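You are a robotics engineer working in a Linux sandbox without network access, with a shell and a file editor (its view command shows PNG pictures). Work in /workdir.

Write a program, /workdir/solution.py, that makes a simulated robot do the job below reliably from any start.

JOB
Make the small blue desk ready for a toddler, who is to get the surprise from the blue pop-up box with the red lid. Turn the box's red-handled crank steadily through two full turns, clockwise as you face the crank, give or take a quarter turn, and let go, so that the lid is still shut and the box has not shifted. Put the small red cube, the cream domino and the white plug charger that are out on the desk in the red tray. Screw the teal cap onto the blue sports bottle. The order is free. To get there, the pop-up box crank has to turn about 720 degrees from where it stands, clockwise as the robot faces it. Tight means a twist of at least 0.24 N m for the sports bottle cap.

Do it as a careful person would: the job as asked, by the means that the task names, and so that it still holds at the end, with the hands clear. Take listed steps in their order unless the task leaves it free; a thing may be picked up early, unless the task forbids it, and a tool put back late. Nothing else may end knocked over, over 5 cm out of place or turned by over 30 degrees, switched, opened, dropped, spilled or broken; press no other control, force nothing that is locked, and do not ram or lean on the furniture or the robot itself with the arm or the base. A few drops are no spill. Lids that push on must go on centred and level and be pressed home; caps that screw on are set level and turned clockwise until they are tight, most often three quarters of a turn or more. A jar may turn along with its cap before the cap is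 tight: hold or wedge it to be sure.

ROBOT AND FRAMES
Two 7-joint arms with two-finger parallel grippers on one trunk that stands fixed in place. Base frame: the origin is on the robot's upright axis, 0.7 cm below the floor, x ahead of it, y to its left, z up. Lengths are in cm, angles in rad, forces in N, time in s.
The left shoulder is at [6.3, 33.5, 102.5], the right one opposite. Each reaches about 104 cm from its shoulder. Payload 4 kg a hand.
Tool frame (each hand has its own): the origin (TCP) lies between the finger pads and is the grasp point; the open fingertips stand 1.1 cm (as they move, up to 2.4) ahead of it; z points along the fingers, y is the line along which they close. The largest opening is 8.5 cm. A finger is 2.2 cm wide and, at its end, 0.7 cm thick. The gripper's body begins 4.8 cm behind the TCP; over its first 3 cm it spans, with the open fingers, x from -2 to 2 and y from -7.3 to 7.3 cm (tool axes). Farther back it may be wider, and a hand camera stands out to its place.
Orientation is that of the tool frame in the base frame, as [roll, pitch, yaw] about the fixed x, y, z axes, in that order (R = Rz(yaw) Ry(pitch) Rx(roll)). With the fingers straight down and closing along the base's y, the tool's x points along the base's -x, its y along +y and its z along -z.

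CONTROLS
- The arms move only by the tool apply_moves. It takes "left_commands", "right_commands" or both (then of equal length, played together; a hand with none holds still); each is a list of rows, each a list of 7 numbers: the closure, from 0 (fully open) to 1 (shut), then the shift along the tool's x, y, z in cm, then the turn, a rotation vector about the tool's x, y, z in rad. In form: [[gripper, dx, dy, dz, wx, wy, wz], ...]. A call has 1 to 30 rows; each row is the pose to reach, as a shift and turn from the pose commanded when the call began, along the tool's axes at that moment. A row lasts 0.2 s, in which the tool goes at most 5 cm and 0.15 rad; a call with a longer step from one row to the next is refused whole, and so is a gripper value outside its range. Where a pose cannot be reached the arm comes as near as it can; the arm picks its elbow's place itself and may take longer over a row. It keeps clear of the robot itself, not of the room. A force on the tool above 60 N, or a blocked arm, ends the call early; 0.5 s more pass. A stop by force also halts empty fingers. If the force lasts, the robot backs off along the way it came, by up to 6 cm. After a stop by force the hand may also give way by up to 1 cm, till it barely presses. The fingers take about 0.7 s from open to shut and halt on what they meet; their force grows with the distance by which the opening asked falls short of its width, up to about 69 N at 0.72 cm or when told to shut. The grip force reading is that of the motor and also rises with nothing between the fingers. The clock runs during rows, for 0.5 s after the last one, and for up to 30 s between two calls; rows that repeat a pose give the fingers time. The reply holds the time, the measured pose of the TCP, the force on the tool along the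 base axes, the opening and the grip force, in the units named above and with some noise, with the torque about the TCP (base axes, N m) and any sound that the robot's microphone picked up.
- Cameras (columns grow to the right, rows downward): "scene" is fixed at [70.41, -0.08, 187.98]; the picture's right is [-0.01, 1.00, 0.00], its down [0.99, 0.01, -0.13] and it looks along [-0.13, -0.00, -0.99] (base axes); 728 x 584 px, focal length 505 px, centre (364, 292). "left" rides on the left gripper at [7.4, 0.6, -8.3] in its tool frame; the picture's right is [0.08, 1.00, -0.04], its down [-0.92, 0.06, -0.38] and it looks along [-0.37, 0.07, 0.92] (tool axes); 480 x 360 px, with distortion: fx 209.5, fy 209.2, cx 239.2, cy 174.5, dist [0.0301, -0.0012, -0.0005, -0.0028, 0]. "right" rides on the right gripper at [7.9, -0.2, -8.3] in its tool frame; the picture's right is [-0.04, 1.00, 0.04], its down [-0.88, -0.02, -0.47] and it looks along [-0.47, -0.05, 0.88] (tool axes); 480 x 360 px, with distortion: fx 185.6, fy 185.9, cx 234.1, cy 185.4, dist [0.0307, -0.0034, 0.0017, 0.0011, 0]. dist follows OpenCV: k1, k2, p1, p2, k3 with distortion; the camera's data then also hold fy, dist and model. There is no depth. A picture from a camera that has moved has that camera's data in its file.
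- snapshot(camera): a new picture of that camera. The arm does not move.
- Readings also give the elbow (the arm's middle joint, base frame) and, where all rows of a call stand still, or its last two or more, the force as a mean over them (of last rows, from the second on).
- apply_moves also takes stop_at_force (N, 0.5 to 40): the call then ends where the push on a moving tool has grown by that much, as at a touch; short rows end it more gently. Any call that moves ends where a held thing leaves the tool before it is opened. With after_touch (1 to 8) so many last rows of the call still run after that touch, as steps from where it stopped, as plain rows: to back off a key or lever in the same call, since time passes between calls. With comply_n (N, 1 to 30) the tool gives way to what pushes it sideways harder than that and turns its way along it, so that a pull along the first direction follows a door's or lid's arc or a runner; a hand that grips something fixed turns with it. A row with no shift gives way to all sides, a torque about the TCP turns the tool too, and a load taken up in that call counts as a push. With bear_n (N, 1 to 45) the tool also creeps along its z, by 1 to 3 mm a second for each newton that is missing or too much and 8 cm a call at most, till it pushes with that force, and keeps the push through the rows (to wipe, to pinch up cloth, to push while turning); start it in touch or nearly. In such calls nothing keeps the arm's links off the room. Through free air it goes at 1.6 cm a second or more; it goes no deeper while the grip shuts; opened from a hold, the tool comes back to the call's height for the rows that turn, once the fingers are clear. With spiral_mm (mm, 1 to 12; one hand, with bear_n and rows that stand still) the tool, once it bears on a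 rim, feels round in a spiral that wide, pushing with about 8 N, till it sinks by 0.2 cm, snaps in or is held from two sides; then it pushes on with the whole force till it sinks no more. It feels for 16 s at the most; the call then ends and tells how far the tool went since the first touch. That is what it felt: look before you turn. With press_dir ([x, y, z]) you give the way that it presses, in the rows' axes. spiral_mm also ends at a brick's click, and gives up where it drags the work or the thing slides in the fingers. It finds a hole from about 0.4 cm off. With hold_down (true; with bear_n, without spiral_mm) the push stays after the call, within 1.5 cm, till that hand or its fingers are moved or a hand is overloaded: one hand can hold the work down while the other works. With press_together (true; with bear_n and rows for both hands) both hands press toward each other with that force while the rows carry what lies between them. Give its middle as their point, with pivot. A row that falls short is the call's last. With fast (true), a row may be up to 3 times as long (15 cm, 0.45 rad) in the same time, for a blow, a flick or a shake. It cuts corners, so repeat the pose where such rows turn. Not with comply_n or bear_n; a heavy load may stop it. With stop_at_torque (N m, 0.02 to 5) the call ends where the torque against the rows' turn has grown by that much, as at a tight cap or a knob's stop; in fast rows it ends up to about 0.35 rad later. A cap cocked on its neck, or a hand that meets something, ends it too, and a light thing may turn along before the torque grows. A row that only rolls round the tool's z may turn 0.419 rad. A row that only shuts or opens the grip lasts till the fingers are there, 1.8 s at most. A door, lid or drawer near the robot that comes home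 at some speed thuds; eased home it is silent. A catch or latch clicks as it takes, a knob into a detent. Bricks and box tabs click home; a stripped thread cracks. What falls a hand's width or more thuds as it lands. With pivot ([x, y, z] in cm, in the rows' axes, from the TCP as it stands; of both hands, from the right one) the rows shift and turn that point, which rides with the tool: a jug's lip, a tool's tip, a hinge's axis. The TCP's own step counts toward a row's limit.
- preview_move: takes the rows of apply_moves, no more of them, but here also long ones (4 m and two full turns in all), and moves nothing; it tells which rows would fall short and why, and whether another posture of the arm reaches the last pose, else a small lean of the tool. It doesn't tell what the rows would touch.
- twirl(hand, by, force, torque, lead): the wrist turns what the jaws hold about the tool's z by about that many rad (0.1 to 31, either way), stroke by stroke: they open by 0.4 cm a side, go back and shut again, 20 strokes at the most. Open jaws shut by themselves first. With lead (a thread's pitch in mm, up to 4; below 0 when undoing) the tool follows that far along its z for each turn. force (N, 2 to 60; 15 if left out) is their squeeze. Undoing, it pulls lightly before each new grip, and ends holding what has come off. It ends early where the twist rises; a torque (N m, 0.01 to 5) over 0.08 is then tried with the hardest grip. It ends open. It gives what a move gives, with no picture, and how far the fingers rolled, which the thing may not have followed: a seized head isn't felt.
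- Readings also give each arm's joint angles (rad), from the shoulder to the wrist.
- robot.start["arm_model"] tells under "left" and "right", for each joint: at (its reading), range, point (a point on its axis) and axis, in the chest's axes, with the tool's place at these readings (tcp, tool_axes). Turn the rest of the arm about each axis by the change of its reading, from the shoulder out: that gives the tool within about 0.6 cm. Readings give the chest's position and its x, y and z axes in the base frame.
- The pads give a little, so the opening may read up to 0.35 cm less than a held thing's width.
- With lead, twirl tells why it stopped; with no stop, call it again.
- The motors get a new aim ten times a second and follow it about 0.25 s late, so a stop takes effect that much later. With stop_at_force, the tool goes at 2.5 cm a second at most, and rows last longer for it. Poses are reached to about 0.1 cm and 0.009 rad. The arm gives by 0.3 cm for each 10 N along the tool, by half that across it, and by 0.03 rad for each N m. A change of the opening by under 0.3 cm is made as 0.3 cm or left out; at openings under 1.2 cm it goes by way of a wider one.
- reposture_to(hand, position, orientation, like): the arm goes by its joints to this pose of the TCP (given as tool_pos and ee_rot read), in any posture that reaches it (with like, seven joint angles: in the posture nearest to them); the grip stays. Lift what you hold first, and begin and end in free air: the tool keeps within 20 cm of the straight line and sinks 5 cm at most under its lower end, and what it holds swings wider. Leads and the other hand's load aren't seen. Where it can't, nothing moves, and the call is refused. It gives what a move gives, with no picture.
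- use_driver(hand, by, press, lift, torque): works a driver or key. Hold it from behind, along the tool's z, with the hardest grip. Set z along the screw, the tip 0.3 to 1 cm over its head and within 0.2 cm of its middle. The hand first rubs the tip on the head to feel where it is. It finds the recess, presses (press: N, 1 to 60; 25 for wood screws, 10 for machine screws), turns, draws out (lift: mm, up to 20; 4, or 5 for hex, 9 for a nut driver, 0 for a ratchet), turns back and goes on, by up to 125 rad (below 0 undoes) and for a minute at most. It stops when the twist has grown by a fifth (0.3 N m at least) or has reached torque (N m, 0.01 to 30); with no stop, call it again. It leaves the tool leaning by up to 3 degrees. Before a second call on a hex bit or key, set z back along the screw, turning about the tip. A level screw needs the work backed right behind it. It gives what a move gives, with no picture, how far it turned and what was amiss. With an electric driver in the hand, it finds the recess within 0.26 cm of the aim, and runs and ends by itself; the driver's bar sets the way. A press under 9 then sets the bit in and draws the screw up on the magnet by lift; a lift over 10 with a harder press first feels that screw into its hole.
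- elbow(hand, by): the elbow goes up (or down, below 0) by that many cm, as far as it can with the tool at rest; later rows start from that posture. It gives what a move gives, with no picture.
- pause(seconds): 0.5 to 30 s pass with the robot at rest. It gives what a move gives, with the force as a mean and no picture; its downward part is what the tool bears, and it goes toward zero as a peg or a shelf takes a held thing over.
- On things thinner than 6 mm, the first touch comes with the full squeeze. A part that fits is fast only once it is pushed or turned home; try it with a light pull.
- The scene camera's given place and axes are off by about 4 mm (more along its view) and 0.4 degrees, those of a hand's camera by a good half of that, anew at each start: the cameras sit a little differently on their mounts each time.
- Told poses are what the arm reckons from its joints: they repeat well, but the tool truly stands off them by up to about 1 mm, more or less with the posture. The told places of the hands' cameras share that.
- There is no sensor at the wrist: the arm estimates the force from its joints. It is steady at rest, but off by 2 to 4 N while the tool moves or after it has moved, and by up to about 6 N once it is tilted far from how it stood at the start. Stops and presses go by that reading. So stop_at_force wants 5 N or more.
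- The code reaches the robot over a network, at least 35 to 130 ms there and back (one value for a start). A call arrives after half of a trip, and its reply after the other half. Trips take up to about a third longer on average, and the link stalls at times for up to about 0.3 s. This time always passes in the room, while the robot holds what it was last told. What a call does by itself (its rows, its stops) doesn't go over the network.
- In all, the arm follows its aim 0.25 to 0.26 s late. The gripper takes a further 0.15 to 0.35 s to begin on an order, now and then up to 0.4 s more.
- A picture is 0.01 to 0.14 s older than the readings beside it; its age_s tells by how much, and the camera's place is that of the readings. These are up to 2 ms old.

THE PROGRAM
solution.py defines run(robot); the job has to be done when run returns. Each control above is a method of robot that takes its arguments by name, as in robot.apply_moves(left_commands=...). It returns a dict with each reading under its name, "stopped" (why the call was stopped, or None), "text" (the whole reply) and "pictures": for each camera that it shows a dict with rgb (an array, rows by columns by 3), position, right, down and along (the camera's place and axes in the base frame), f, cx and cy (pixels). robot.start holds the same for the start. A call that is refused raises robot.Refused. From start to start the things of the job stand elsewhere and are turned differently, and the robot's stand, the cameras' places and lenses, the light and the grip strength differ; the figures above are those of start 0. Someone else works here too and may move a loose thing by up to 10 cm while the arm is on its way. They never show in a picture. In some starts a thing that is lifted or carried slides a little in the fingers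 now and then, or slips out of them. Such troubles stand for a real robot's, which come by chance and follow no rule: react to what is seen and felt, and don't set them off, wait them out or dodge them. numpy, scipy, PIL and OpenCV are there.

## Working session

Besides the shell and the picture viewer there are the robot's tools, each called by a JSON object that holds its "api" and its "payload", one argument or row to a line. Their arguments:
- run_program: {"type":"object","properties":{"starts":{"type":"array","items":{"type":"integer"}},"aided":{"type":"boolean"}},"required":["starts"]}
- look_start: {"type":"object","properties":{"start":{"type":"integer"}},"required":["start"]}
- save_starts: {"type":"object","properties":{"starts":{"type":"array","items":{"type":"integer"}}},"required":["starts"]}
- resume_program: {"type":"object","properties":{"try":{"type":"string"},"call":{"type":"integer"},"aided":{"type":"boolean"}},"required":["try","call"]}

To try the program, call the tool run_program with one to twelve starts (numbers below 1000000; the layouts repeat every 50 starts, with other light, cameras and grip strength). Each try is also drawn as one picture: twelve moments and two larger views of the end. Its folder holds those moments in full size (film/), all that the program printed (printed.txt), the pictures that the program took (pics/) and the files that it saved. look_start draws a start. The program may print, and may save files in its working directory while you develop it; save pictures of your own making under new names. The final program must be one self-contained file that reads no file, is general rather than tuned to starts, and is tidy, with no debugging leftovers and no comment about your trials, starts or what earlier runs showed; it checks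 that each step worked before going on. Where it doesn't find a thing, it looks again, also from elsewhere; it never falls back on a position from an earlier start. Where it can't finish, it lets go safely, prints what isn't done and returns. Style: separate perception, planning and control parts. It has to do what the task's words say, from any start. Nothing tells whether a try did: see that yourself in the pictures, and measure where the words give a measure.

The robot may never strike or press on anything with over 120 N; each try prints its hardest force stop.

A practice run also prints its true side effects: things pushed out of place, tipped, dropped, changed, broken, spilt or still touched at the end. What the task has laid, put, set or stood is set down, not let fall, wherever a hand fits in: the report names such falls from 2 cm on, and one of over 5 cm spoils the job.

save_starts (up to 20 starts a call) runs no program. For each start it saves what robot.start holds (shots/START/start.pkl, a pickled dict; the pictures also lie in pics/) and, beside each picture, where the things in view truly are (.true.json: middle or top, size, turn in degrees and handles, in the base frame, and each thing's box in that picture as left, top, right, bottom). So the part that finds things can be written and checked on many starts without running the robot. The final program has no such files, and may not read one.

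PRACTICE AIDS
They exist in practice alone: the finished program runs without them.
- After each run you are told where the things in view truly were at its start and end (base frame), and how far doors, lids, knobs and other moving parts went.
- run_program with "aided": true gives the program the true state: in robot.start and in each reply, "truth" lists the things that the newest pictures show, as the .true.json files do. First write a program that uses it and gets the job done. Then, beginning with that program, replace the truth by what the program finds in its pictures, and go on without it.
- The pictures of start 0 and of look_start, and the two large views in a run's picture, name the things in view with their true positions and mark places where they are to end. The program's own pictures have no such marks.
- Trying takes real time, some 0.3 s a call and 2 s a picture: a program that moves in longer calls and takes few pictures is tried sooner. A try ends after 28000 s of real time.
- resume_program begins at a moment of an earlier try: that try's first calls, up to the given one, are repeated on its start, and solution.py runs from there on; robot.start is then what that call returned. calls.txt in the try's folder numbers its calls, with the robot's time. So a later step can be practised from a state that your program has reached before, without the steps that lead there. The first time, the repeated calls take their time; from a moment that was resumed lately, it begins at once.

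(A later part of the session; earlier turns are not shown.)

```bash
cd /workdir && sed -n 1,370p src/e_job.py
```

```text
# =============================================================================
# The job
# =============================================================================

class Station:
    """The robot at the desk: what it knows, how it looks about and how its hands get around."""

    def __init__(self, robot):
        self.link = Link(robot)
        self.arms = {side: Arm(self.link, side) for side in SIDES}
        pictures = robot.start["pictures"]
        self.camera_offsets = {side: camera_offset(View(pictures[side]), arm.pose)
                               for side, arm in self.arms.items()}
        middle = rough_desk_middle(View(pictures["scene"]))
        self.rest_poses = {side: rest_pose(side, middle) for side in SIDES}
        self.world = None
        self.is_level_felt = False

    def view(self, camera):
        left, right = (arm.balls() for arm in self.arms.values())
        view = View(self.link.picture(camera), left.joined(right))
        if camera in self.arms:
            view.eye = view.eye + self.arms[camera].pose.axes @ self.camera_offsets[camera]
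        if self.world is not None:
            view.desk_outline = self.world.outline()
        return view

    def look_round(self):
        """Survey the desk with both hands out of the way."""
        self.world = survey([self.view(camera) for camera in ("scene", *SIDES)], self.world)

    def first_survey(self):
        """Find the desk and its things; while the box isn't found, the hands try other places to look from."""
        self.stand_back()
        for aside, ahead in ((-14, 0), (10, 0), (-8, 8)):
            if self.world is None:
                for side, arm in self.arms.items():
                    arm.move(self.rest_poses[side].shifted((ahead, aside * SIDES[side], 0)))
                self.look_round()
                for side, arm in self.arms.items():
                    arm.move(self.rest_poses[side])
        if self.world is None:
            raise Setback("the pop-up box isn't to be seen")
        self.look_from_elsewhere()

    def look_from_elsewhere(self):
        """Look for what is missing from places over the desk: in two views at a time, and then in each alone."""
        world = self.world
        if not world.missing:
            return
        views = [self.view("scene")]
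        for side, pose in sorted(lookout_poses(world), key=lambda each: each[0]):
            if world.missing:
                with suppress(Setback):
                    self.rest(self.arms[other_side(side)])
                    self.travel(self.arms[side], pose)
                    views.append(self.view(side))
                    find_things(views[-2:], world, world.missing)
        self.rest(*self.arms.values())
        for view in views:
            find_things([view], world, world.missing)

    def confirm(self, name, seen):
        """Enter what a close look shows of a thing; one that it doesn't show has to be found again."""
        if seen is None:
            self.world.missing |= {name}
            raise Setback(f"the {name} isn't where it was")
        self.world.enter(name, seen)
        return seen

    def obstacles(self, arm, *but):
        return self.world.obstacles(*but) + [self.world.desk, self.arms[other_side(arm.side)].balls()]

    def _try_travel(self, arm, goal, but=(), low=False, then=()):
        ways = routes(arm.side, arm.pose, goal, arm.hand, self.obstacles(arm, *but), self.world.desk, low)
        way = next((way for way in islice(ways, 8) if arm.can_follow([*way, *then])), None)
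        if way is None:
            return False
        with suppress(OutOfReach):
            arm.move(*way, step=2.5 if low else 3.5)
        arm.raise_elbow()
        return np.linalg.norm(arm.pose.p - goal.p) < 2

    def _ready_pose(self, arm, pose):
        return ready_pose(arm.side, pose, self.world.desk, self.obstacles(arm))

    def is_resting(self, arm):
        return np.linalg.norm(arm.pose.p - self.rest_poses[arm.side].p) < 2

    def travel(self, arm, goal, *but, low=False, then=()):
        """Take a hand to goal, clear of everything but the things named, so that it can go on through then.

        With low, a load is kept near the desk. Otherwise the arm takes a fitting posture high over
        the desk's front when it leaves its rest, and again if it can't get there as it stands.
        """
        ready = self._ready_pose(arm, goal)
        if self.is_resting(arm):
            arm.reposture(ready)
        if self._try_travel(arm, goal, but, low, then):
            return
        if not low and self._try_travel(arm, self._ready_pose(arm, arm.pose), but):
            arm.reposture(ready)
        if not self._try_travel(arm, goal, but, low, then):
            raise Setback(f"there is no clear way for the {arm.side} hand")

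    def rest(self, *arms):
        """Take empty hands out of the way."""
        for arm in arms:
            pose = self.rest_poses[arm.side]
            if self.world is not None and not self.is_resting(arm):
                way_out = escape(arm.side, arm.pose, arm.hand, self.obstacles(arm))
                if way_out is not None:
                    arm.move(way_out, step=1.5)
                if not self._try_travel(arm, self._ready_pose(arm, arm.pose)):
                    self.travel(arm, pose)
            if not self.is_resting(arm) or arm.is_twisted():
                arm.reposture(pose)
            if not self.is_resting(arm):
                arm.move(pose)
            arm.open_to(FULL_OPENING)

    def stand_back(self):
        """Let go of everything, take both hands out of the way and look at the desk."""
        for _, arm in product(range(3), self.arms.values()):
            with suppress(Setback):
                if arm.load is not None:
                    self._lower_load(arm)
                self.rest(arm)
        self.look_round()

    @contextmanager
    def carrying(self, arm, solid, name):
        """The gripped thing is part of the hand for now; after a setback it is put back.

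        One that has slipped and was caught again by the closing fingers is set down on the spot.
        """
        arm.carry(solid)
        try:
            yield
        except Setback:
            if arm.load is None:
                self.world.missing |= {name}
            elif apart(arm.pose.p, arm.taken_at.p) > 1:
                arm.move(arm.pose.raised(2), step=1.0)
                self.travel(arm, arm.taken_at.raised(2), name, low=True)
            if arm.is_gripping:
                self._lower_load(arm)
            raise

    @staticmethod
    def _lower_load(arm):
        """Set what the hand holds down on what is under it."""
        arm.lower_to(arm.taken_at.p[2])
        arm.open_to(min(arm.opening + 1.5, FULL_OPENING))


class Task:
    """One part of the job; it is attempted until a look at the desk shows that it is done."""

    def __init__(self, station, *needs):
        self.station, self.needs = station, needs
        self.attempts = 0

    def has_its_things(self):
        return self.station.world.missing.isdisjoint(self.needs)

    def choose(self, plans):
        """The best plan, and the next one after every second attempt."""
        if not plans:
            raise Setback("there is no way for the hands to do it")
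        return plans[(self.attempts // 2) % len(plans)]


class Stowing(Task):
    """Put one small thing in the tray."""

    def __init__(self, station, name):
        super().__init__(station, name, "tray")
        self.name = name

    def __str__(self):
        return f"putting the {self.name} in the tray"

    def is_done(self):
        world = self.station.world
        return self.has_its_things() and world.tray.holds(world.items[self.name])

    def attempt(self):
        """Plan, and plan anew if a close look shows that the item has moved."""
        for _ in range(3):
            grasp, find_spots = self._plan()
            if self._push_free() if grasp is None else self._transfer(grasp, find_spots):
                return
        raise Setback(f"the {self.name} doesn't stay in its place")

    def _plan(self):
        """A grasp and where it takes the item: to the tray or, failing that, to a handier place."""
        world = self.station.world
        item = world.items[self.name]
        grasps = item_grasps(world, item)
        for find_spots in (self._tray_spots, desk_spots):
            useful = useful_grasps(world, item, grasps, find_spots(world, item))
            if useful:
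                return self.choose(useful), find_spots
        return None, None

    def _approach(self, arm, opening, above, pose):
        """Bring a hand over the item; returns the pose corrected by a close look, or None if it has moved."""
        station, world = self.station, self.station.world
        item = world.items[self.name]
        station.rest(station.arms[other_side(arm.side)])
        arm.open_to(opening)
        station.travel(arm, above, then=[pose])
        area = Solid(item.body.foot, (10, 10, 0))
        seen = find_items([station.view(arm.side)], world, area).get(self.name)
        seen = station.confirm(self.name, seen and seen.aligned_with(item))
        has_moved = np.linalg.norm(seen.whole.corners() - item.whole.corners(), axis=1).max() > 0.8
        return None if has_moved else moved_with(pose, item.body, seen.body)

    def _transfer(self, grasp, find_spots):
        station, arm = self.station, self.station.arms[grasp.side]
        pose = self._approach(arm, grasp.opening, grasp.above, grasp.pose)
        if pose is None:
            return False
        grasp = self._pick(arm, grasp._replace(pose=pose))
        with station.carrying(arm, station.world.items[self.name].whole, self.name):
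            arm.move(arm.pose.raised(CARRY_HEIGHT), step=1.0)
            self._set_down(arm, grasp, find_spots)
        arm.move(arm.pose.raised(5), step=1.5)
        return True

    def _push_free(self):
        """Slide an item that no hand can grip to where there is more room."""
        world = self.station.world
        side, start, end = self.choose(plan_pushes(world, world.items[self.name]))
        arm = self.station.arms[side]
        if self._approach(arm, 0.0, start.raised(5), start) is None:
            return False
        arm.feel(start.raised(-0.8), step=0.4)
        lift = arm.pose.p[2] + 0.25 - start.p[2]
        if lift > 1.0:
            raise Setback(f"the fingers met something beside the {self.name}")
        arm.settle(start.raised(lift))
        arm.feel(end.raised(lift))
        arm.move(arm.pose.shifted(0.1 * (start.p - end.p)), arm.pose.raised(5), step=1.0)
        return True

    def _tray_spots(self, world, item):
        waiting = [each for each in world.items.values() if not world.tray.holds(each)]
        return tray_spots(world, item, is_last=len(waiting) < 2)

    def _follow(self, arm, pose):
        """Look at the item from close by and return the grasp pose for where it now lies."""
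        station, item = self.station, self.station.world.items[self.name]
        seen = station.confirm(self.name, follow_item([station.view(arm.side)], station.world, item))
        return moved_with(pose, item.body, seen.body)

    def _pick(self, arm, grasp):
        station, pose = self.station, grasp.pose
        near = station.world.items[self.name].body.size[2] + 1.5
        arm.move(pose.shifted(-near * pose.axes[:, 2]), step=2.0)
        pose = self._follow(arm, pose)
        arm.settle(pose.shifted(-near * pose.axes[:, 2]))
        if station.world.items[self.name].body.size[2] < THIN:
            pose = self._touch_desk(arm, pose)
        elif arm.feel(pose) and np.linalg.norm(arm.pose.p - pose.p) > 0.5:
            raise Setback(f"the fingers met something beside the {self.name}")
        if not arm.grip(grasp.width + grasp.excess / 2, 0.7 + grasp.excess / 2):
            arm.open_to(grasp.opening)
            raise Setback(f"the fingers didn't close on the {self.name}")
        turned = np.interp(arm.opening - grasp.width, (0, grasp.excess), (grasp.skew, 0))
        station.world.items[self.name] = station.world.items[self.name].turned(turned)
        return grasp._replace(pose=arm.pose, width=arm.opening)

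    def _touch_desk(self, arm, pose):
        """Feel for the desk beside a flat item, and hold the fingertips just over it."""
        world = self.station.world
        arm.settle(pose.raised(1.5))
        if not arm.feel(pose.raised(-2.6), step=0.3):
            raise Setback("the fingers didn't find the desk")
        error = lowest_tip(arm.pose, arm.opening) - world.level
        if abs(error) > (0.4 if self.station.is_level_felt else 1.6):
            self.station.is_level_felt = False
            raise Setback(f"the fingers met something beside the {self.name}")
        world.raise_level(error)
        self.station.is_level_felt = True
        arm.settle(pose.raised(error))
        return pose.raised(error)

    def _set_down(self, arm, grasp, find_spots):
        station, world = self.station, self.station.world
        item = world.items[self.name]
        for _ in range(4):
            options = cheapest_first(set_down_poses(world, item, grasp, find_spots(world, item), 6))
            option = next((each for each in options if np.isfinite(carry_height(world, item, grasp, each[0]))), None)
            if option is None:
                raise Setback(f"there is no place for the {self.name}")
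            pose, spot = option
            station.travel(arm, pose.raised(CARRY_HEIGHT), self.name, low=True)
            before = world.tray.outer
            if apart(before.foot, self._find_tray(arm).outer.foot) < 1.5:
                break
        else:
            raise Setback("the tray doesn't stay in its place")
        if find_spots is not desk_spots:
            pose = moved_with(pose, before, world.tray.outer)
            spot = Solid(world.tray.outer.to_base(before.to_own(spot.foot)), spot.size, spot.yaw)
        arm.settle(pose.raised(2.6))
        if arm.feel(pose.raised(-0.15), step=0.4) and arm.pose.p[2] > pose.p[2] + 1.0:
            raise Setback(f"the {self.name} met something on its way down")
        arm.open_to(release_opening(grasp.width))
        world.items[self.name] = item.lying_as(spot)
        world.missing |= {self.name}

    def _find_tray(self, arm):
        """The tray as the hand sees it; the other cameras help if it isn't where it was."""
        station, world = self.station, self.station.world
        views = [station.view(arm.side)]
        tray = fit_tray(views, world, world.tray.outer, 1.0, 0.1)
        if tray is None:
            tray = find_tray(views + [station.view("scene"), station.view(other_side(arm.side))], world)
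        return station.confirm("tray", tray)


def reach_round_bottle(station, arm, pose, *then):
    """Look at the bottle from the side and put the open fingers round it."""
    world = station.world
    arm.open_to(FULL_OPENING)
    station.travel(arm, backed_off(pose, 9), then=[pose, *then])
    for back in (6.5, 0.0):
        spread = (0.5, 0.5, 0.001, 0.5 if back and not world.is_capped else 0.001)
        hiders = [world.box.body] + (world.cap.solids() if world.is_capped else [])
        before = world.bottle
        seen = station.confirm("bottle", fit_bottle([station.view(arm.side)], before, spread, 1.0, hiders))
        pose = pose.shifted(seen.mouth - before.mouth)
        world.stand_bottle(seen)
        arm.move(backed_off(pose, back), step=0.7)


class BottleMoving(Task):
    """Put the bottle back after it has been carried to where both hands reach it."""
    LIFT = 1.7

    def __init__(self, station):
        super().__init__(station, "bottle")
        self.home = None

    def __str__(self):
        return "putting the bottle back"

    def is_done(self):
        if self.home is not None and self.has_its_things() and apart(self.station.world.bottle.foot, self.home) < 2:
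            self.home = None
        return self.home is None

    def attempt(self):
        self.carry_to(self.home)

    def carry_to(self, place):
        """Take the bottle by its top and carry it just over the desk."""
        station, world = self.station, self.station.world
        side, poses = self.choose([carry for _, track in bottle_tracks(world, place)
                                   for carry in bottle_carries(world, track)])
        arm = station.arms[side]
        reach_round_bottle(station, arm, *poses)
        top, height = world.cap.wall if world.is_capped else world.bottle.neck, arm.pose.p[2]
        if self.home is None:
            self.home = world.bottle.foot
        try:
            if not arm.grip(top.size[0], 1.2):
```

```bash
cd /workdir && sed -n 370,700p src/e_job.py
```

```text
            if not arm.grip(top.size[0], 1.2):
                raise Setback("the fingers didn't close on the bottle")
            self._carry(arm, top, poses[1:])
        finally:
            if arm.load is not None:
                arm.lower_to(height)
            arm.open_to(FULL_OPENING)
            world.stand_bottle(world.bottle.standing_at(arm.pose.p))
            arm.move(backed_off(arm.pose, 8), step=1.0)
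        station.rest(arm)

    def _carry(self, arm, top, poses):
        """Lift the gripped bottle and go through poses, watching that it doesn't slide down and drag."""
        arm.carry(top)
        gripped, lifted = self.station.view(arm.side), arm.pose.raised(self.LIFT)
        arm.settle(lifted, step=0.4)
        for pose in interpolate([lifted] + [Pose(at_height(each.p, lifted.p[2]), each.axes) for each in poses], 4, 1):
            arm.move(pose, step=1.0)
            if has_slid(gripped, self.station.view(arm.side), top):
                raise Setback("the bottle slid in the fingers")


class Capping(Task):
    """Screw the cap onto the bottle: one hand holds the bottle and the other turns the cap."""
    TIGHT_TWIST, SLIPPING_TWIST = 1.0, 0.6
    HOLDING_FORCE = 12.0
    LEAST_TURN, MOST_TURN = 100 * DEG, 720 * DEG

    def __init__(self, station, mover):
        super().__init__(station, "bottle", "cap")
        self.mover = mover
        self.turned = 0.0
        self.is_engaged = self.is_tight = self.was_undone = False

    def __str__(self):
        return "screwing the cap onto the bottle"

    def is_done(self):
        return self.is_tight and self.station.world.is_capped

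    def attempt(self):
        station, world = self.station, self.station.world
        if not world.is_capped:
            self.is_engaged = self.is_tight = False
        plan = self.choose(plan_capping(world, self.is_engaged))
        if apart(plan.place, world.bottle.foot) > 0.1:
            self.mover.carry_to(plan.place)
        arm, holder = station.arms[plan.side], station.arms[other_side(plan.side)]
        holds = [self._holding_bottle(holder, plan)]
        if not self.is_engaged:
            holds.insert(0 if plan.is_cap_first else 1, self._holding_cap(arm, plan, world.cap.foot))
        with ExitStack() as stack:
            for hold in holds:
                stack.enter_context(hold)
            if not self.is_engaged:
                self._set_cap(arm, plan)
            self._screw(arm, holder, plan.strokes)

    @contextmanager
    def _holding_bottle(self, holder, plan):
        station, world = self.station, self.station.world
        try:
            reach_round_bottle(station, holder, plan.hold.shifted(at_height(world.bottle.foot - plan.place, 0)))
            height = holder.pose.p[2]
            try:
                if not holder.grip(world.bottle.body.size[0], 0.7):
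                    raise Setback("the fingers didn't close on the bottle")
                with holder.pressing_down(self.HOLDING_FORCE):
                    yield
            finally:
                holder.lower_to(height)
                holder.open_to(FULL_OPENING)
                holder.move(backed_off(holder.aim, 9), step=1.0)
        finally:
            station.rest(holder)

    @contextmanager
    def _holding_cap(self, arm, plan, planned_foot):
        station = self.station
        self._pick_cap(arm, plan.grasp, planned_foot)
        with station.carrying(arm, station.world.cap.solids()[0], "cap"):
            if not station.world.is_capped:
                arm.move(arm.pose.raised(CAP_LIFT), step=1.0)
                station.travel(arm, neck_views(plan.over)[0], "cap")
            yield

    def _pick_cap(self, arm, grasp, planned_foot):
        """Grip the cap; on the desk it gets a close look, on the bottle the other hand has measured its place."""
        station, world = self.station, self.station.world
        arm.open_to(FULL_OPENING)
        station.travel(arm, grasp.above, then=[grasp.pose])
        if not world.is_capped:
            views = [station.view(arm.side)]
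            station.confirm("cap", fit_cap(views, world.cap, (0.7, 0.7, 0.05, 0.1, 0.1), 0.9, tall_things(world)))
        shift = at_height(world.cap.foot - planned_foot, 0)
        arm.settle(grasp.above.shifted(shift))
        if arm.feel(grasp.pose.shifted(shift)) and arm.pose.p[2] > grasp.pose.p[2] + 0.5:
            raise Setback("the fingers met something beside the cap")
        if not arm.grip(world.cap.width, 0.5):
            arm.open_to(FULL_OPENING)
            raise Setback("the fingers didn't close on the cap")

    def _set_cap(self, arm, plan):
        """Set the gripped cap level on the neck, unless it sits there with its thread caught already."""
        world = self.station.world
        if not (world.is_capped and self._resists_pull(arm)):
            if world.is_capped:
                arm.move(arm.taken_at.raised(CAP_LIFT), step=1.0)
            over = plan.over.shifted(at_height(world.bottle.foot - plan.place, 0))
            if not any(self._engage(arm, self._aim_cap(arm, over)) for _ in range(2)):
                raise Setback("the cap's thread didn't catch")
        arm.open_to(FULL_OPENING)
        world.cap = world.cap.seated_on(world.bottle)
        self.is_engaged, self.turned = True, 0.0
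        arm.move(backed_off(arm.pose, 7).raised(1), step=1.0)

    def _engage(self, arm, over):
        """Lower the cap from 1 cm over the mouth, circling a little so that the thread finds its start.

        After a first turn a light pull tells whether it has; if not, the cap is lifted off again.
        """
        world = self.station.world
        seated = over.raised(-1 - Cap.SEAT_DEPTH * world.cap.width)
        arm.move(over.raised(0.5), step=1.5)
        arm.settle(over)
        arm.feel(seated.raised(0.6), force=6.0, step=0.25)
        if arm.pose.p[2] < seated.p[2] + 1.0:
            arm.feel(*helix(seated.raised(0.6), 0.25, 1.2), force=10.0)
            rested = Pose(at_height(seated.p, arm.pose.p[2]), seated.axes)
            turn = [rested.swung(world.bottle.mouth, -angle) for angle in np.linspace(0, FIRST_TURN, 12)]
            arm.play([pose.raised(-0.3) for pose in turn] + turn[-1:])
            if self._resists_pull(arm):
                return True
        arm.move(Pose(at_height(arm.pose.p, over.p[2] + 0.5), arm.pose.axes), step=0.5)
        return False

    @staticmethod
    def _resists_pull(arm):
        start = arm.aim
        arm.feel(start.raised(1.6), force=10.0, step=0.25)
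        if arm.pose.p[2] > start.p[2] + 1.15:
            return False
        arm.move(start, step=0.25)
        return True

    def _aim_cap(self, arm, over):
        """The pose that holds the cap 1 cm over the mouth; one camera measures both."""
        station, world, grip = self.station, self.station.world, arm.taken_at
        views, feet = [], []
        for pose in neck_views(over):
            station.travel(arm, pose, "cap", then=setting_way(over, world.bottle))
            views.append(station.view(arm.side))
            expected = Cap(arm.pose.to_base(grip.to_tool(world.cap.foot) * (1, 0, 1)), world.cap.width,
                           world.cap.yaw + arm.pose.azimuth - grip.azimuth)
            seen = fit_held_cap(views[-1], expected)
            if seen is not None:
                feet.append(arm.pose.to_tool(seen.foot))
            for part in ((seen or expected).wall, (seen or expected).spout):
                views[-1].paint(views[-1].clear, part.grown(0.2).corners(), 0)
        bottle = fit_neck(views, world.bottle, [])
        if bottle is None or not feet:
            raise Setback("the neck and the cap aren't both to be seen")
        world.bottle, held = bottle, feet[-1] * (1, 0, 1)
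        return over.shifted(bottle.mouth + UP - over.to_base(held))

    def _screw(self, arm, holder, azimuths):
        """Tighten the cap; one that jams early may be cocked, so it is undone once to be set anew."""
        station = self.station
        centre = station.world.cap.seated_on(station.world.bottle).wall.middle
        first, last = (side_grip(centre, azimuth) for azimuth in (azimuths[0], azimuths[-1]))
        station.travel(arm, backed_off(first, 7), then=[first, last])
        try:
            self._tighten(arm, holder, first, azimuths[0] - azimuths[-1])
            if self.turned < self.LEAST_TURN and not self.was_undone:
                self.is_engaged, self.was_undone = False, True
                for _ in np.arange(0, self.turned + FIRST_TURN, azimuths[0] - azimuths[-1]):
                    with self._gripping_cap(arm, last):
                        arm.move(first, turn=0.05)
                raise Setback("the cap jammed early")
        finally:
            arm.move(backed_off(arm.pose, 8), step=1.0)
        self.is_tight = True

    @contextmanager
    def _gripping_cap(self, arm, pose):
        arm.settle(pose, step=1.0)
        try:
            if not arm.grip(self.station.world.cap.width, 0.5):
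                raise Setback("the fingers didn't close on the cap")
            yield
        finally:
            arm.open_to(FULL_OPENING)

    def _tighten(self, arm, holder, first, angle):
        """Turn the cap clockwise, stroke by stroke, until it sticks and a fresh grip doesn't turn it on."""
        was_stuck = False
        while self.turned < self.MOST_TURN + was_stuck * angle:
            with self._gripping_cap(arm, first):
                turned, is_stuck = self._stroke(arm, holder, first.p, angle)
            self.turned += turned
            if was_stuck and is_stuck and turned < 22 * DEG:
                return
            was_stuck = is_stuck
        self.is_engaged = False
        raise Setback("the cap turns without getting tight")

    def _stroke(self, arm, holder, centre, angle):
        """One stroke; returns how far the hand turned and whether the cap stuck or the pads slipped on it."""
        start, calm, twists = arm.aim, twist_between(arm, holder), [0.0, 0.0]
        for done in np.arange(5 * DEG, angle + DEG, 5 * DEG):
            pose = start.swung(centre, -done).raised(-0.2)
            arm.play([pose] * 3)
            twists.append(twist_between(arm, holder) - calm)
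            if twists[-1] > self.TIGHT_TWIST or min(twists[-3:]) > self.SLIPPING_TWIST:
                arm.play([pose.swung(centre, 3 * DEG)] * 2)
                return done, True
        return angle, False


class Winding(Task):
    """Turn the crank twice while the other hand keeps the box in its place."""
    GOAL, TOLERANCE = 720 * DEG, 25 * DEG
    LID_FORCE = 18.0

    def __init__(self, station):
        super().__init__(station)
        self.first_angle = station.world.box.crank
        self.turned = self.pushed = 0.0

    def __str__(self):
        return f"turning the crank twice (it has turned {self.turned / DEG:.0f} degrees)"

    def is_done(self):
        self._count(self.station.world.box.crank)
        return abs(self.turned - self.GOAL) < 2 * self.TOLERANCE

    def _count(self, angle):
        """The crank stands at angle, somewhere on the way that it was last pushed."""
        middle = self.turned + self.pushed / 2
        self.turned, self.pushed = middle + wrap(angle - self.first_angle - middle), 0.0

    def attempt(self):
        station, world = self.station, self.station.world
        cranking, press = self.choose(plan_cranking(world))
        arm, holder = station.arms[cranking.side], station.arms[other_side(cranking.side)]
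        for each in (arm, holder):
            each.open_to(0.0)
        station.travel(holder, lid_press(world.box, *press).raised(5))
        station.travel(arm, cranking.lookout(world.box), then=cranking.lap(world.box))
        self._measure_box([station.view(side) for side in SIDES], 0.5)
        if not holder.feel(lid_press(world.box, *press).raised(-1.5), force=6.0):
            raise Setback("the hand didn't find the lid")
        with holder.pressing_down(self.LID_FORCE):
            for _ in range(6):
                if self.turned < self.GOAL - self.TOLERANCE:
                    self._turn(arm, cranking)
                    self._measure_box([station.view(arm.side)], 0.1)
        holder.move(holder.pose.raised(5), step=1.0)

    def _measure_box(self, views, doubt):
        world = self.station.world
        crank = find_crank(views, world.box)
        if crank is None:
            raise Setback("the crank's handle isn't to be seen")
        box, support, _ = fit_box(views, replace(world.box, crank=crank),
                                  np.r_[np.multiply((1, 1, 1, 0.4, 0.04), doubt), 0.2], 0.8)
        if support < 0.5:
            raise Setback("the box isn't where it was")
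        world.box = box
        self._count(box.crank)

    def _turn(self, arm, cranking):
        """Go in behind the handle and push it on at an even pace, for as long as it is seen to follow."""
        station, box = self.station, self.station.world.box
        at, goal = box.crank - Cranking.RUN_UP, box.crank + self.GOAL - self.turned
        arm.settle(cranking.entry(box))
        if arm.feel(cranking.pose(box, at), force=6.0):
            raise Setback("the fingers met the crank on their way in")
        while at < goal:
            angles = cranking.run(at, goal)
            self.pushed, at = angles[-1] - at, angles[-1]
            arm.move(*(cranking.pose(box, angle) for angle in angles))
            seen = find_crank([station.view(arm.side)], box)
            if seen is None or abs(wrap(seen - at)) > self.TOLERANCE:
                break
            box.crank = seen
            self._count(seen)
        pushed_box = replace(box, crank=at)
        arm.move(cranking.pose(box, at - Cranking.RUN_UP / 2), cranking.pose(box, at - Cranking.RUN_UP),
                 cranking.entry(pushed_box), step=1.0)
        arm.move(cranking.lookout(box))


def work_through(station, tasks, most_attempts=9):
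    """Attempt the open tasks, looking at the desk anew after each attempt."""
    while True:
        waiting = [task for task in tasks if not task.is_done() and task.attempts < most_attempts]
        if not waiting:
            return
        task = min(waiting, key=lambda each: each.attempts // 3)
        try:
            if not task.has_its_things():
                station.look_from_elsewhere()
            if not task.has_its_things():
                task.attempts += 2
                raise Setback("not all that it needs is to be seen")
            if not task.is_done():
                task.attempt()
        except Setback as setback:
            print(f"Setback in {task}: {setback}.")
        task.attempts += 1
        station.stand_back()


def run(robot):
    station = Station(robot)
    tasks = None
    try:
        station.first_survey()
        mover = BottleMoving(station)
        tasks = [Stowing(station, name) for name in ITEM_NAMES] + [Capping(station, mover), mover, Winding(station)]
        work_through(station, tasks)
    except Setback as setback:
        print(f"Stopped: {setback}.")
    undone = ["the whole job"] if tasks is None else [str(task) for task in tasks if not task.is_done()]
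    print(f"Not done: {'; '.join(undone)}." if undone else "The desk is ready.")
```

```bash
cd /workdir && cat src/a_geometry.py; cat src/d_control.py
```

```text
"""Make the small blue desk ready for a toddler.

The cube, the domino and the charger go into the tray, the cap is screwed onto
the bottle, and the crank of the pop-up box is turned twice.

The file has five parts: geometry, perception, planning, control and the job.
Lengths are in cm and angles in rad, in the robot's base frame.
"""
from contextlib import ExitStack, contextmanager, suppress
from dataclasses import dataclass, field, replace
from functools import cached_property, lru_cache
from itertools import islice, product
from typing import NamedTuple, Optional

import cv2
import numpy as np
from scipy import ndimage
from scipy.sparse.csgraph import dijkstra
from scipy.spatial.distance import cdist
from scipy.spatial.transform import Rotation

# =============================================================================
# Geometry: poses, solids and the things on the desk
# =============================================================================

DEG = np.pi / 180
UP = np.array([0.0, 0.0, 1.0])
ITEM_NAMES = ("domino", "charger", "cube")
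LOOSE_THINGS = frozenset({"tray", "bottle", "cap", *ITEM_NAMES})


def heading(angle):
    return np.array([np.cos(angle), np.sin(angle), 0.0])


def bearing(vector):
    return float(np.arctan2(vector[1], vector[0]))


def wrap(angle):
    return (angle + np.pi) % (2 * np.pi) - np.pi


def turn_about(axis, angle):
    return Rotation.from_rotvec(np.asarray(axis, float) * angle).as_matrix()


def yaw_matrix(angle):
    c, s = np.cos(angle), np.sin(angle)
    return np.array([[c, -s, 0.0], [s, c, 0.0], [0.0, 0.0, 1.0]])


def apart(a, b):
    """Distance between two points as seen from above."""
    return float(np.hypot(a[0] - b[0], a[1] - b[1]))


def at_height(point, z):
    return np.array([point[0], point[1], z], float)


def circle(centre, radius, first=(1, 0, 0), second=(0, 1, 0), count=40):
    angles = np.linspace(0, 2 * np.pi, count, endpoint=False)[:, None]
    return centre + radius * (np.cos(angles) * first + np.sin(angles) * second)


class Pose(NamedTuple):
    """The place of a TCP and the tool's axes as columns."""
    p: np.ndarray
    axes: np.ndarray

    def shifted(self, by):
        return Pose(self.p + by, self.axes)

    def raised(self, by):
        return self.shifted(UP * by)

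    def swung(self, centre, angle):
        """This pose, turned about the upright line through centre."""
        turn = yaw_matrix(angle)
        return Pose(centre + turn @ (self.p - centre), turn @ self.axes)

    def to_base(self, points):
        return points @ self.axes.T + self.p

    def to_tool(self, points):
        return (points - self.p) @ self.axes

    def turn_to(self, other):
        return Rotation.from_matrix(self.axes.T @ other.axes).as_rotvec()

    @property
    def azimuth(self):
        return wrap(bearing(self.axes[:, 1]) + np.pi / 2)

    @property
    def tilt(self):
        return float(np.arccos(np.clip(-self.axes[2, 2], -1, 1)))


def hand_axes(azimuth, tilt, lean=0.0):
    """Fingers tilted from straight down toward azimuth, the camera on that side."""
    return (yaw_matrix(azimuth) @ turn_about((1, 0, 0), lean)
            @ turn_about((0, 1, 0), -tilt) @ np.diag([1.0, -1.0, -1.0]))


def interpolate(poses, step, turn):
    """The way along poses in bounded steps, without its first pose."""
    way = []
    for a, b in zip(poses, poses[1:]):
        shift, spin = b.p - a.p, a.turn_to(b)
        count = int(np.ceil(max(np.linalg.norm(shift) / step, np.linalg.norm(spin) / turn, 1)))
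        shares = np.arange(1, count + 1)[:, None] / count
        turns = Rotation.from_rotvec(shares * spin).as_matrix()
        way += [Pose(a.p + share * shift, a.axes @ t) for share, t in zip(shares, turns)]
    return way


class Balls(NamedTuple):
    """A body as a set of spheres."""
    centres: np.ndarray
    radii: np.ndarray

    def distance(self, points):
        return (cdist(points, self.centres) - self.radii).min(axis=1)

    def joined(self, other):
        return Balls(np.vstack([self.centres, other.centres]), np.r_[self.radii, other.radii])


BOX_CORNERS = np.array(list(product((-0.5, 0.5), (-0.5, 0.5), (0.0, 1.0))))


@dataclass(eq=False)
class Solid:
    """An upright block or cylinder; foot is the middle of its underside."""
    foot: np.ndarray
    size: tuple
    yaw: float = 0.0
    is_round: bool = False

    @property
    def top(self):
        return self.foot + UP * self.size[2]

    @property
    def middle(self):
        return self.foot + UP * self.size[2] / 2

    def to_base(self, points):
        return np.asarray(points, float) @ yaw_matrix(self.yaw).T + self.foot

    def to_own(self, points):
        return (points - self.foot) @ yaw_matrix(self.yaw)

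    def corners(self):
        if self.is_round:
            return np.vstack([circle(end, self.size[0] / 2) for end in (self.foot, self.top)])
        return self.to_base(BOX_CORNERS * self.size)

    def rounded_corners(self, radius):
        """The corners of a block whose edges are rounded."""
        bulges = np.array([way / np.linalg.norm(way) for way in product((0, 1), repeat=3) if any(way)])
        signs = np.array(list(product((-1, 1), repeat=3)))[:, None]
        own = signs * (np.array(self.size) / 2 + radius * (bulges - 1))
        return self.to_base(own.reshape(-1, 3) + UP * self.size[2] / 2)

    def grown(self, by):
        return Solid(self.foot - UP * by, tuple(np.add(self.size, 2 * by)), self.yaw, self.is_round)

    def flat_distance(self, points):
        """Signed distance to the outline as seen from above."""
        own = self.to_own(points)[..., :2]
        if self.is_round:
            return np.linalg.norm(own, axis=-1) - self.size[0] / 2
        out = np.abs(own) - np.array(self.size[:2]) / 2
        return np.linalg.norm(np.maximum(out, 0), axis=-1) + np.minimum(out.max(axis=-1), 0)

    def distance(self, points):
        side = self.flat_distance(points)
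        high = np.abs(points[..., 2] - self.middle[2]) - self.size[2] / 2
        outside = np.hypot(np.maximum(side, 0), np.maximum(high, 0))
        return outside + np.minimum(np.maximum(side, high), 0)

    def hides(self, points, eye):
        """Which of the points lie behind this solid as seen from eye."""
        block = replace(self, yaw=bearing(eye - self.foot)) if self.is_round else self
        start = block.to_own(points) - UP * self.size[2] / 2
        way = block.to_own(eye) - UP * self.size[2] / 2 - start + 1e-9
        a, b = ((side * np.array(self.size) - start) / way for side in (-0.5, 0.5))
        enter, leave = np.minimum(a, b).max(axis=-1), np.maximum(a, b).min(axis=-1)
        return np.maximum(enter, 0) < np.minimum(leave, 1)

    def skin(self):
        """Points spread over the surface."""
        if self.is_round:
            return self.corners()[::2]
        steps = np.linspace(-0.5, 0.5, 5)
        return self.to_base(np.array(list(product(steps, steps, (0.0, 1.0)))) * self.size)


@dataclass(eq=False)
class Item:
    """A small thing for the tray; a plug's pins stand out along its body's x."""
    name: str
    body: Solid
    pins: float = 0.0

    @property
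    def whole(self):
        length, width, height = self.body.size
        return Solid(self.body.to_base((self.pins / 2, 0, 0)),
                     (length + self.pins, width, height), self.body.yaw)

    def aligned_with(self, other):
        """The same item, with its yaw counted as near to the other's as its shape allows."""
        folds = 1 if self.pins else 4 if self.name == "cube" else 2
        between = self.body.yaw - other.body.yaw
        return self.turned(wrap(folds * between) / folds - between)

    def shares_place_with(self, other):
        return apart(self.body.foot, other.body.foot) < 1.8

    def turned(self, angle):
        return replace(self, body=replace(self.body, yaw=self.body.yaw + angle))

    def lying_as(self, whole):
        return replace(self, body=Solid(whole.to_base((-self.pins / 2, 0, 0)), self.body.size, whole.yaw))


@dataclass(eq=False)
class Tray:
    outer: Solid
    WALL = 0.45
    FLOOR = 0.4

    @property
    def inner(self):
        length, width, height = self.outer.size
        return Solid(self.outer.foot + UP * self.FLOOR,
                     (length - 2 * self.WALL, width - 2 * self.WALL, height - self.FLOOR),
                     self.outer.yaw)

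    def solids(self):
        length, width, height = self.outer.size
        walls = []
        for side in (-0.5, 0.5):
            walls += [((side * (length - self.WALL), 0, 0), (self.WALL, width, height)),
                      ((0, side * (width - self.WALL), 0), (length, self.WALL, height))]
        return [Solid(self.outer.to_base(at), size, self.outer.yaw) for at, size in walls]

    def holds(self, item):
        return self.inner.flat_distance(item.body.foot) < -0.5


@dataclass(eq=False)
class PopUpBox:
    """A cubic toy whose x runs along the crank's shaft, away from the crank.

    Its parts are given as shares of its edge. The crank's angle counts
    clockwise from upright, as one faces the crank.
    """
    lid_top: np.ndarray
    edge: float
    yaw: float
    crank: float = 0.0
    HEIGHT, LID_WIDTH, LID_THICKNESS = 1.04, 1.03, 0.03
    SHAFT_HEIGHT, THROW = 0.54, 0.27
    HANDLE_OUT, HANDLE_LENGTH, HANDLE_RADIUS = 0.25, 0.23, 0.06

    @property
    def body(self):
        width, height = self.LID_WIDTH * self.edge, self.HEIGHT * self.edge
        return Solid(self.lid_top - UP * height, (width, width, height), self.yaw)

    def part(self, foot, size):
        return Solid(self.body.to_base(np.multiply(foot, self.edge)),
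                     tuple(np.multiply(size, self.edge)), self.yaw)

    @property
    def lid(self):
        return self.part((0, 0, self.HEIGHT - self.LID_THICKNESS),
                         (self.LID_WIDTH, self.LID_WIDTH, self.LID_THICKNESS))

    @property
    def latch(self):
        return self.part((0, 0.57, 0.99), (0.23, 0.14, 0.06))

    @property
    def hub(self):
        """The middle of the circle on which the handle's middle runs."""
        return self.part((-0.5 - self.HANDLE_OUT, 0, self.SHAFT_HEIGHT), (0, 0, 0)).foot

    @property
    def handle(self):
        return self.hub + turn_about(heading(self.yaw), self.crank) @ UP * self.THROW * self.edge

    def handle_corners(self):
        half = heading(self.yaw) * self.HANDLE_LENGTH * self.edge / 2
        return np.vstack([circle(self.handle + end, self.HANDLE_RADIUS * self.edge,
                                 heading(self.yaw + np.pi / 2), UP, 20) for end in (half, -half)])

    def solids(self):
        size = tuple(np.multiply((0.38, 0.13, 0.13), self.edge))
        foot = self.handle + (heading(self.yaw) * 0.07 - UP * 0.065) * self.edge
        return [self.body, self.latch, Solid(foot, size, self.yaw)]


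@dataclass(eq=False)
class Bottle:
    """An upright bottle; its parts are given as shares of its height."""
    mouth: np.ndarray
    height: float
    NECK_WIDTH, BODY_WIDTH, BOOT_WIDTH = 0.208, 0.28, 0.31
    BOOT_TOP, BODY_TOP, NECK_FOOT = 0.32, 0.84, 0.9

    @property
    def foot(self):
        return self.mouth - UP * self.height

    def part(self, width, low, high):
        return Solid(self.foot + UP * low * self.height,
                     tuple(np.multiply((width, width, high - low), self.height)), is_round=True)

    @property
    def neck(self):
        return self.part(self.NECK_WIDTH, self.NECK_FOOT, 1.0)

    @property
    def body(self):
        return self.part(self.BODY_WIDTH, self.BOOT_TOP, self.BODY_TOP)

    def solids(self):
        return [self.part(self.BOOT_WIDTH, 0.0, self.BOOT_TOP),
                self.part(self.BODY_WIDTH, self.BOOT_TOP, self.NECK_FOOT), self.neck]

    def standing_at(self, place):
        return Bottle(at_height(place, self.mouth[2]), self.height)


@dataclass(eq=False)
class Cap:
    """A round cap whose spout points along its x; parts as shares of its width."""
    foot: np.ndarray
    width: float
    yaw: float
    WALL_HEIGHT, FULL_HEIGHT, SPOUT_REACH, SPOUT_WIDTH = 0.42, 0.815, 0.59, 0.25
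    SEAT_DEPTH = 0.245
    WIDTH_PER_BOTTLE = 0.2555

    @property
    def wall(self):
        return Solid(self.foot, tuple(np.multiply((1, 1, self.WALL_HEIGHT), self.width)),
                     self.yaw, True)

    @property
    def spout(self):
        length = self.SPOUT_REACH + 0.2
        foot = np.multiply((self.SPOUT_REACH - length / 2, 0, self.WALL_HEIGHT), self.width)
        size = np.multiply((length, self.SPOUT_WIDTH, self.FULL_HEIGHT - self.WALL_HEIGHT), self.width)
        return Solid(self.wall.to_base(foot), tuple(size), self.yaw)

    def spout_corners(self):
        """The spout is a bar that slants up from the middle of the cap."""
        side_view = ((-0.17, 0.56), (-0.12, 0.43), (0.05, 0.43), (self.SPOUT_REACH, 0.63), (0.52, self.FULL_HEIGHT))
        own = [(x, y * self.SPOUT_WIDTH, z) for x, z in side_view for y in (-0.5, 0.5)]
        return self.wall.to_base(np.multiply(own, self.width))

    def solids(self):
        """The room that the cap takes whichever way its spout points."""
        size = np.multiply((2 * self.SPOUT_REACH, 2 * self.SPOUT_REACH, self.FULL_HEIGHT), self.width)
        return [Solid(self.foot, tuple(size), is_round=True)]

    @classmethod
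    def fitting(cls, bottle):
        return cls(bottle.mouth, cls.WIDTH_PER_BOTTLE * bottle.height, 0.0).seated_on(bottle)

    def seated_on(self, bottle):
        return replace(self, foot=bottle.mouth - UP * self.SEAT_DEPTH * self.width)


@dataclass(eq=False)
class World:
    """The desk, with each thing where it was last known to be; one that was never found is None or left out.

    The missing things are those that have to be found, or found again, before a hand goes for them.
    """
    desk: Solid
    box: PopUpBox
    tray: Optional[Tray] = None
    bottle: Optional[Bottle] = None
    cap: Optional[Cap] = None
    items: dict = field(default_factory=dict)
    clutter: list = field(default_factory=list)
    missing: frozenset = LOOSE_THINGS

    @property
    def level(self):
        return self.desk.top[2]

    @property
    def is_capped(self):
        return self.cap is not None and self.cap.foot[2] > self.level + 10

    def enter(self, name, thing):
        """Note where a thing was seen, if it was."""
        if thing is not None:
            self.missing -= {name}
            if name in ITEM_NAMES:
                self.items[name] = thing
            else:
                setattr(self, name, thing)

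    def raise_level(self, by):
        """Correct the desk's height, and with it that of the small things on it."""
        self.desk = replace(self.desk, size=tuple(self.desk.size + UP * by))
        for solid in [item.body for item in self.items.values()] + [self.tray.outer]:
            solid.foot = solid.foot + UP * by
        if self.bottle is not None:
            self.bottle.height -= by

    def stand_bottle(self, bottle):
        self.bottle = bottle
        if self.is_capped:
            self.cap = self.cap.seated_on(bottle)

    def outline(self):
        """Points round the edge of the desk's top."""
        return Solid(self.desk.top, (*self.desk.size[:2], 0), self.desk.yaw).skin()

    def room(self):
        """The wall behind the desk and the screen that hangs out from it."""
        depth, width, height = self.desk.size
        wall = self.desk.to_base((depth / 2 + 12, 0, 0))
        screen = self.desk.to_base((0.42 * depth + 10, 0, height + 0.93 * depth))
        return [Solid(foot, (20, 3 * width, 200), self.desk.yaw) for foot in (wall, screen)]

    def obstacles(self, *but):
        """Everything on and over the desk except the things named; the box gets a wider berth."""
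        solids = self.room() + self.clutter
        for name in ("box", "tray", "bottle", "cap"):
            thing = getattr(self, name)
            if thing is not None and name not in but:
                solids += [each.grown(0.6 * (name == "box")) for each in thing.solids()]
        return solids + [item.whole for name, item in self.items.items() if name not in but]


# =============================================================================
# Control: moving an arm and feeling what happens
# =============================================================================

class Setback(Exception):
    """A step didn't work out; the job looks again and decides what to do."""


class OutOfReach(Setback):
    """The arm couldn't follow its rows."""


class Link:
    """The robot together with its latest readings."""

    def __init__(self, robot):
        self.robot = robot
        self.readings = robot.start

    def act(self, control, **arguments):
        """Run a control that gives readings; return why it stopped early, if it did."""
        try:
            self.readings = getattr(self.robot, control)(**arguments)
        except self.robot.Refused as refusal:
            raise Setback(f"the robot refused {control}: {refusal}") from None
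        return self.readings["stopped"]

    def picture(self, camera):
        return self.robot.snapshot(camera=camera)["pictures"][camera]


class Arm:
    """One arm. Its aim is the pose last commanded, which differs from its pose while it presses."""
    MAX_ROWS = 30
    STIFFNESS = 9.0

    def __init__(self, link, side):
        self.link, self.side = link, side
        self.closure = 0.0
        self.load = self.taken_at = None
        self.aim = self.pose

    def reading(self, name):
        return np.array(self.link.readings[f"{self.side}_{name}"], float)

    @property
    def pose(self):
        return Pose(self.reading("tool_pos"), Rotation.from_euler("xyz", self.reading("ee_rot")).as_matrix())

    @property
    def opening(self):
        return float(self.reading("gripper_width"))

    @property
    def is_gripping(self):
        return self.closure == 1.0 and self.opening > 0.3

    @property
    def hand(self):
        """The hand's shape in tool axes, with what it holds."""
        return hand_balls(self.opening) if self.load is None else self.load

    def balls(self):
        """Hand and forearm as they stand."""
        forearm = Balls(np.linspace(wrist_of(self.pose), self.reading("elbow"), 7), np.full(7, 5.5))
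        return Balls(self.pose.to_base(self.hand.centres), self.hand.radii).joined(forearm)

    def _rows(self, poses):
        start, rows, before = self.aim, [], np.zeros(3)
        for pose in poses:
            turn = start.turn_to(pose)
            if np.linalg.norm(turn - before) > np.pi:
                turn *= 1 - 2 * np.pi / np.linalg.norm(turn)
            before = turn
            rows.append([self.closure, *start.to_tool(pose.p).tolist(), *turn.tolist()])
        return {f"{self.side}_commands": rows}

    def can_follow(self, poses):
        """Whether the arm reaches all these poses in turn, from its present posture."""
        way = interpolate([self.aim, *poses], 100.0, 0.8)[:self.MAX_ROWS]
        try:
            return "fall short" not in self.link.robot.preview_move(**self._rows(way))["text"]
        except self.link.robot.Refused:
            return False

    def play(self, poses, **options):
        """One call with a row for each pose; returns why it stopped early, if it did."""
        stopped = self.link.act("apply_moves", **self._rows(poses), **options)
        self.aim = self.pose if stopped else poses[-1]
        if self.load is not None and (not self.is_gripping or "left the tool" in (stopped or "")):
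            self.load = None
            raise Setback(f"the {self.side} hand lost what it held")
        return stopped

    def move(self, *poses, step=3.5, turn=0.12):
        """Go through poses in free air."""
        way = interpolate([self.aim, *poses], step, turn)
        for first in range(0, len(way), self.MAX_ROWS):
            stopped = self.play(way[first:first + self.MAX_ROWS])
            if stopped or np.linalg.norm(self.pose.p - self.aim.p) > 2.0:
                self.aim = self.pose
                if stopped:
                    raise Setback(f"the {self.side} hand was {stopped}")
                raise OutOfReach(f"the {self.side} hand fell short of its aim")
        self.aim = self.pose

    def settle(self, pose, step=2.0):
        """Go to pose and take out what is left of the error."""
        for _ in range(3):
            self.move(pose, step=step)
            if np.linalg.norm(self.pose.p - pose.p) < 0.1 and np.linalg.norm(self.pose.turn_to(pose)) < 0.012:
                break

    def feel(self, *poses, force=8.0, step=0.5):
        """Go slowly through poses; True if something stopped the hand on the way."""
        way = interpolate([self.aim, *poses], step, 0.05)
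        return any(self.play(way[first:first + self.MAX_ROWS], stop_at_force=force)
                   for first in range(0, len(way), self.MAX_ROWS))

    def lower_to(self, height):
        """Sink to that height, or until what the hand holds stands on something."""
        if self.pose.p[2] > height + 0.2:
            self.feel(self.pose.raised(height - self.pose.p[2]), step=0.25)

    @contextmanager
    def pressing_down(self, force):
        """Push down on what the hand touches for as long as the block lasts; an overload ends the push sooner."""
        down = (self.aim.axes.T @ -UP).tolist()
        self.play([self.aim] * 8, bear_n=force, press_dir=down, hold_down=True)
        try:
            yield
        finally:
            push = np.clip(self.reading("wrist_force")[2], 0, force)
            self.play([self.aim.raised(push / self.STIFFNESS)] * 2)
            self.aim = self.pose

    def open_to(self, opening):
        self.load = None
        self.closure = float(np.clip(1 - opening / FULL_OPENING, 0, 1))
        for _ in range(2):
            if abs(self.opening - opening) > 0.2:
                self.play([self.aim])

    def grip(self, width, tolerance):
        """Shut the fingers; True if they halt at about that width."""
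        self.closure = 1.0
        for _ in range(2):
            self.play([self.aim])
            if self.reading("grasp_force") > 20:
                break
        return abs(self.opening - width) < tolerance

    def carry(self, solid):
        """From now on the gripped solid counts as part of the hand."""
        self.load, self.taken_at = loaded_hand(self.opening, self.pose, solid), self.pose

    def is_twisted(self):
        """Whether the arm has wound itself away from its plain posture."""
        joints, plain = self.reading("joint angles"), posture(self.side, self.pose)
        return np.abs(joints - plain).max() > 0.6

    def raise_elbow(self):
        """Bring a sunken elbow back up, where the plans expect it."""
        if np.linalg.norm(self.reading("elbow") - elbow_of(self.side, self.pose)) > 9:
            with suppress(Setback):
                self.link.act("elbow", hand=self.side, by=30)
            self.aim = self.pose

    def reposture(self, pose):
        """Go to a pose in free air by the joints, ending in the plain posture, if there is a way."""
        if not self._try_reposture(pose) and self._try_reposture(straight_wrist_pose(self.side)):
            self._try_reposture(pose)
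        self.aim = self.pose

    def _try_reposture(self, pose):
        try:
            self.link.act("reposture_to", hand=self.side, position=pose.p.tolist(),
                          orientation=Rotation.from_matrix(pose.axes).as_euler("xyz").tolist(),
                          like=posture(self.side, pose).tolist())
        except Setback:
            return False
        return True


def twist_between(arm, holder):
    """The torque with which one hand turns clockwise, seen from above, against the other."""
    return float(arm.reading("ft_torque")[2] - holder.reading("ft_torque")[2]) / 2
```

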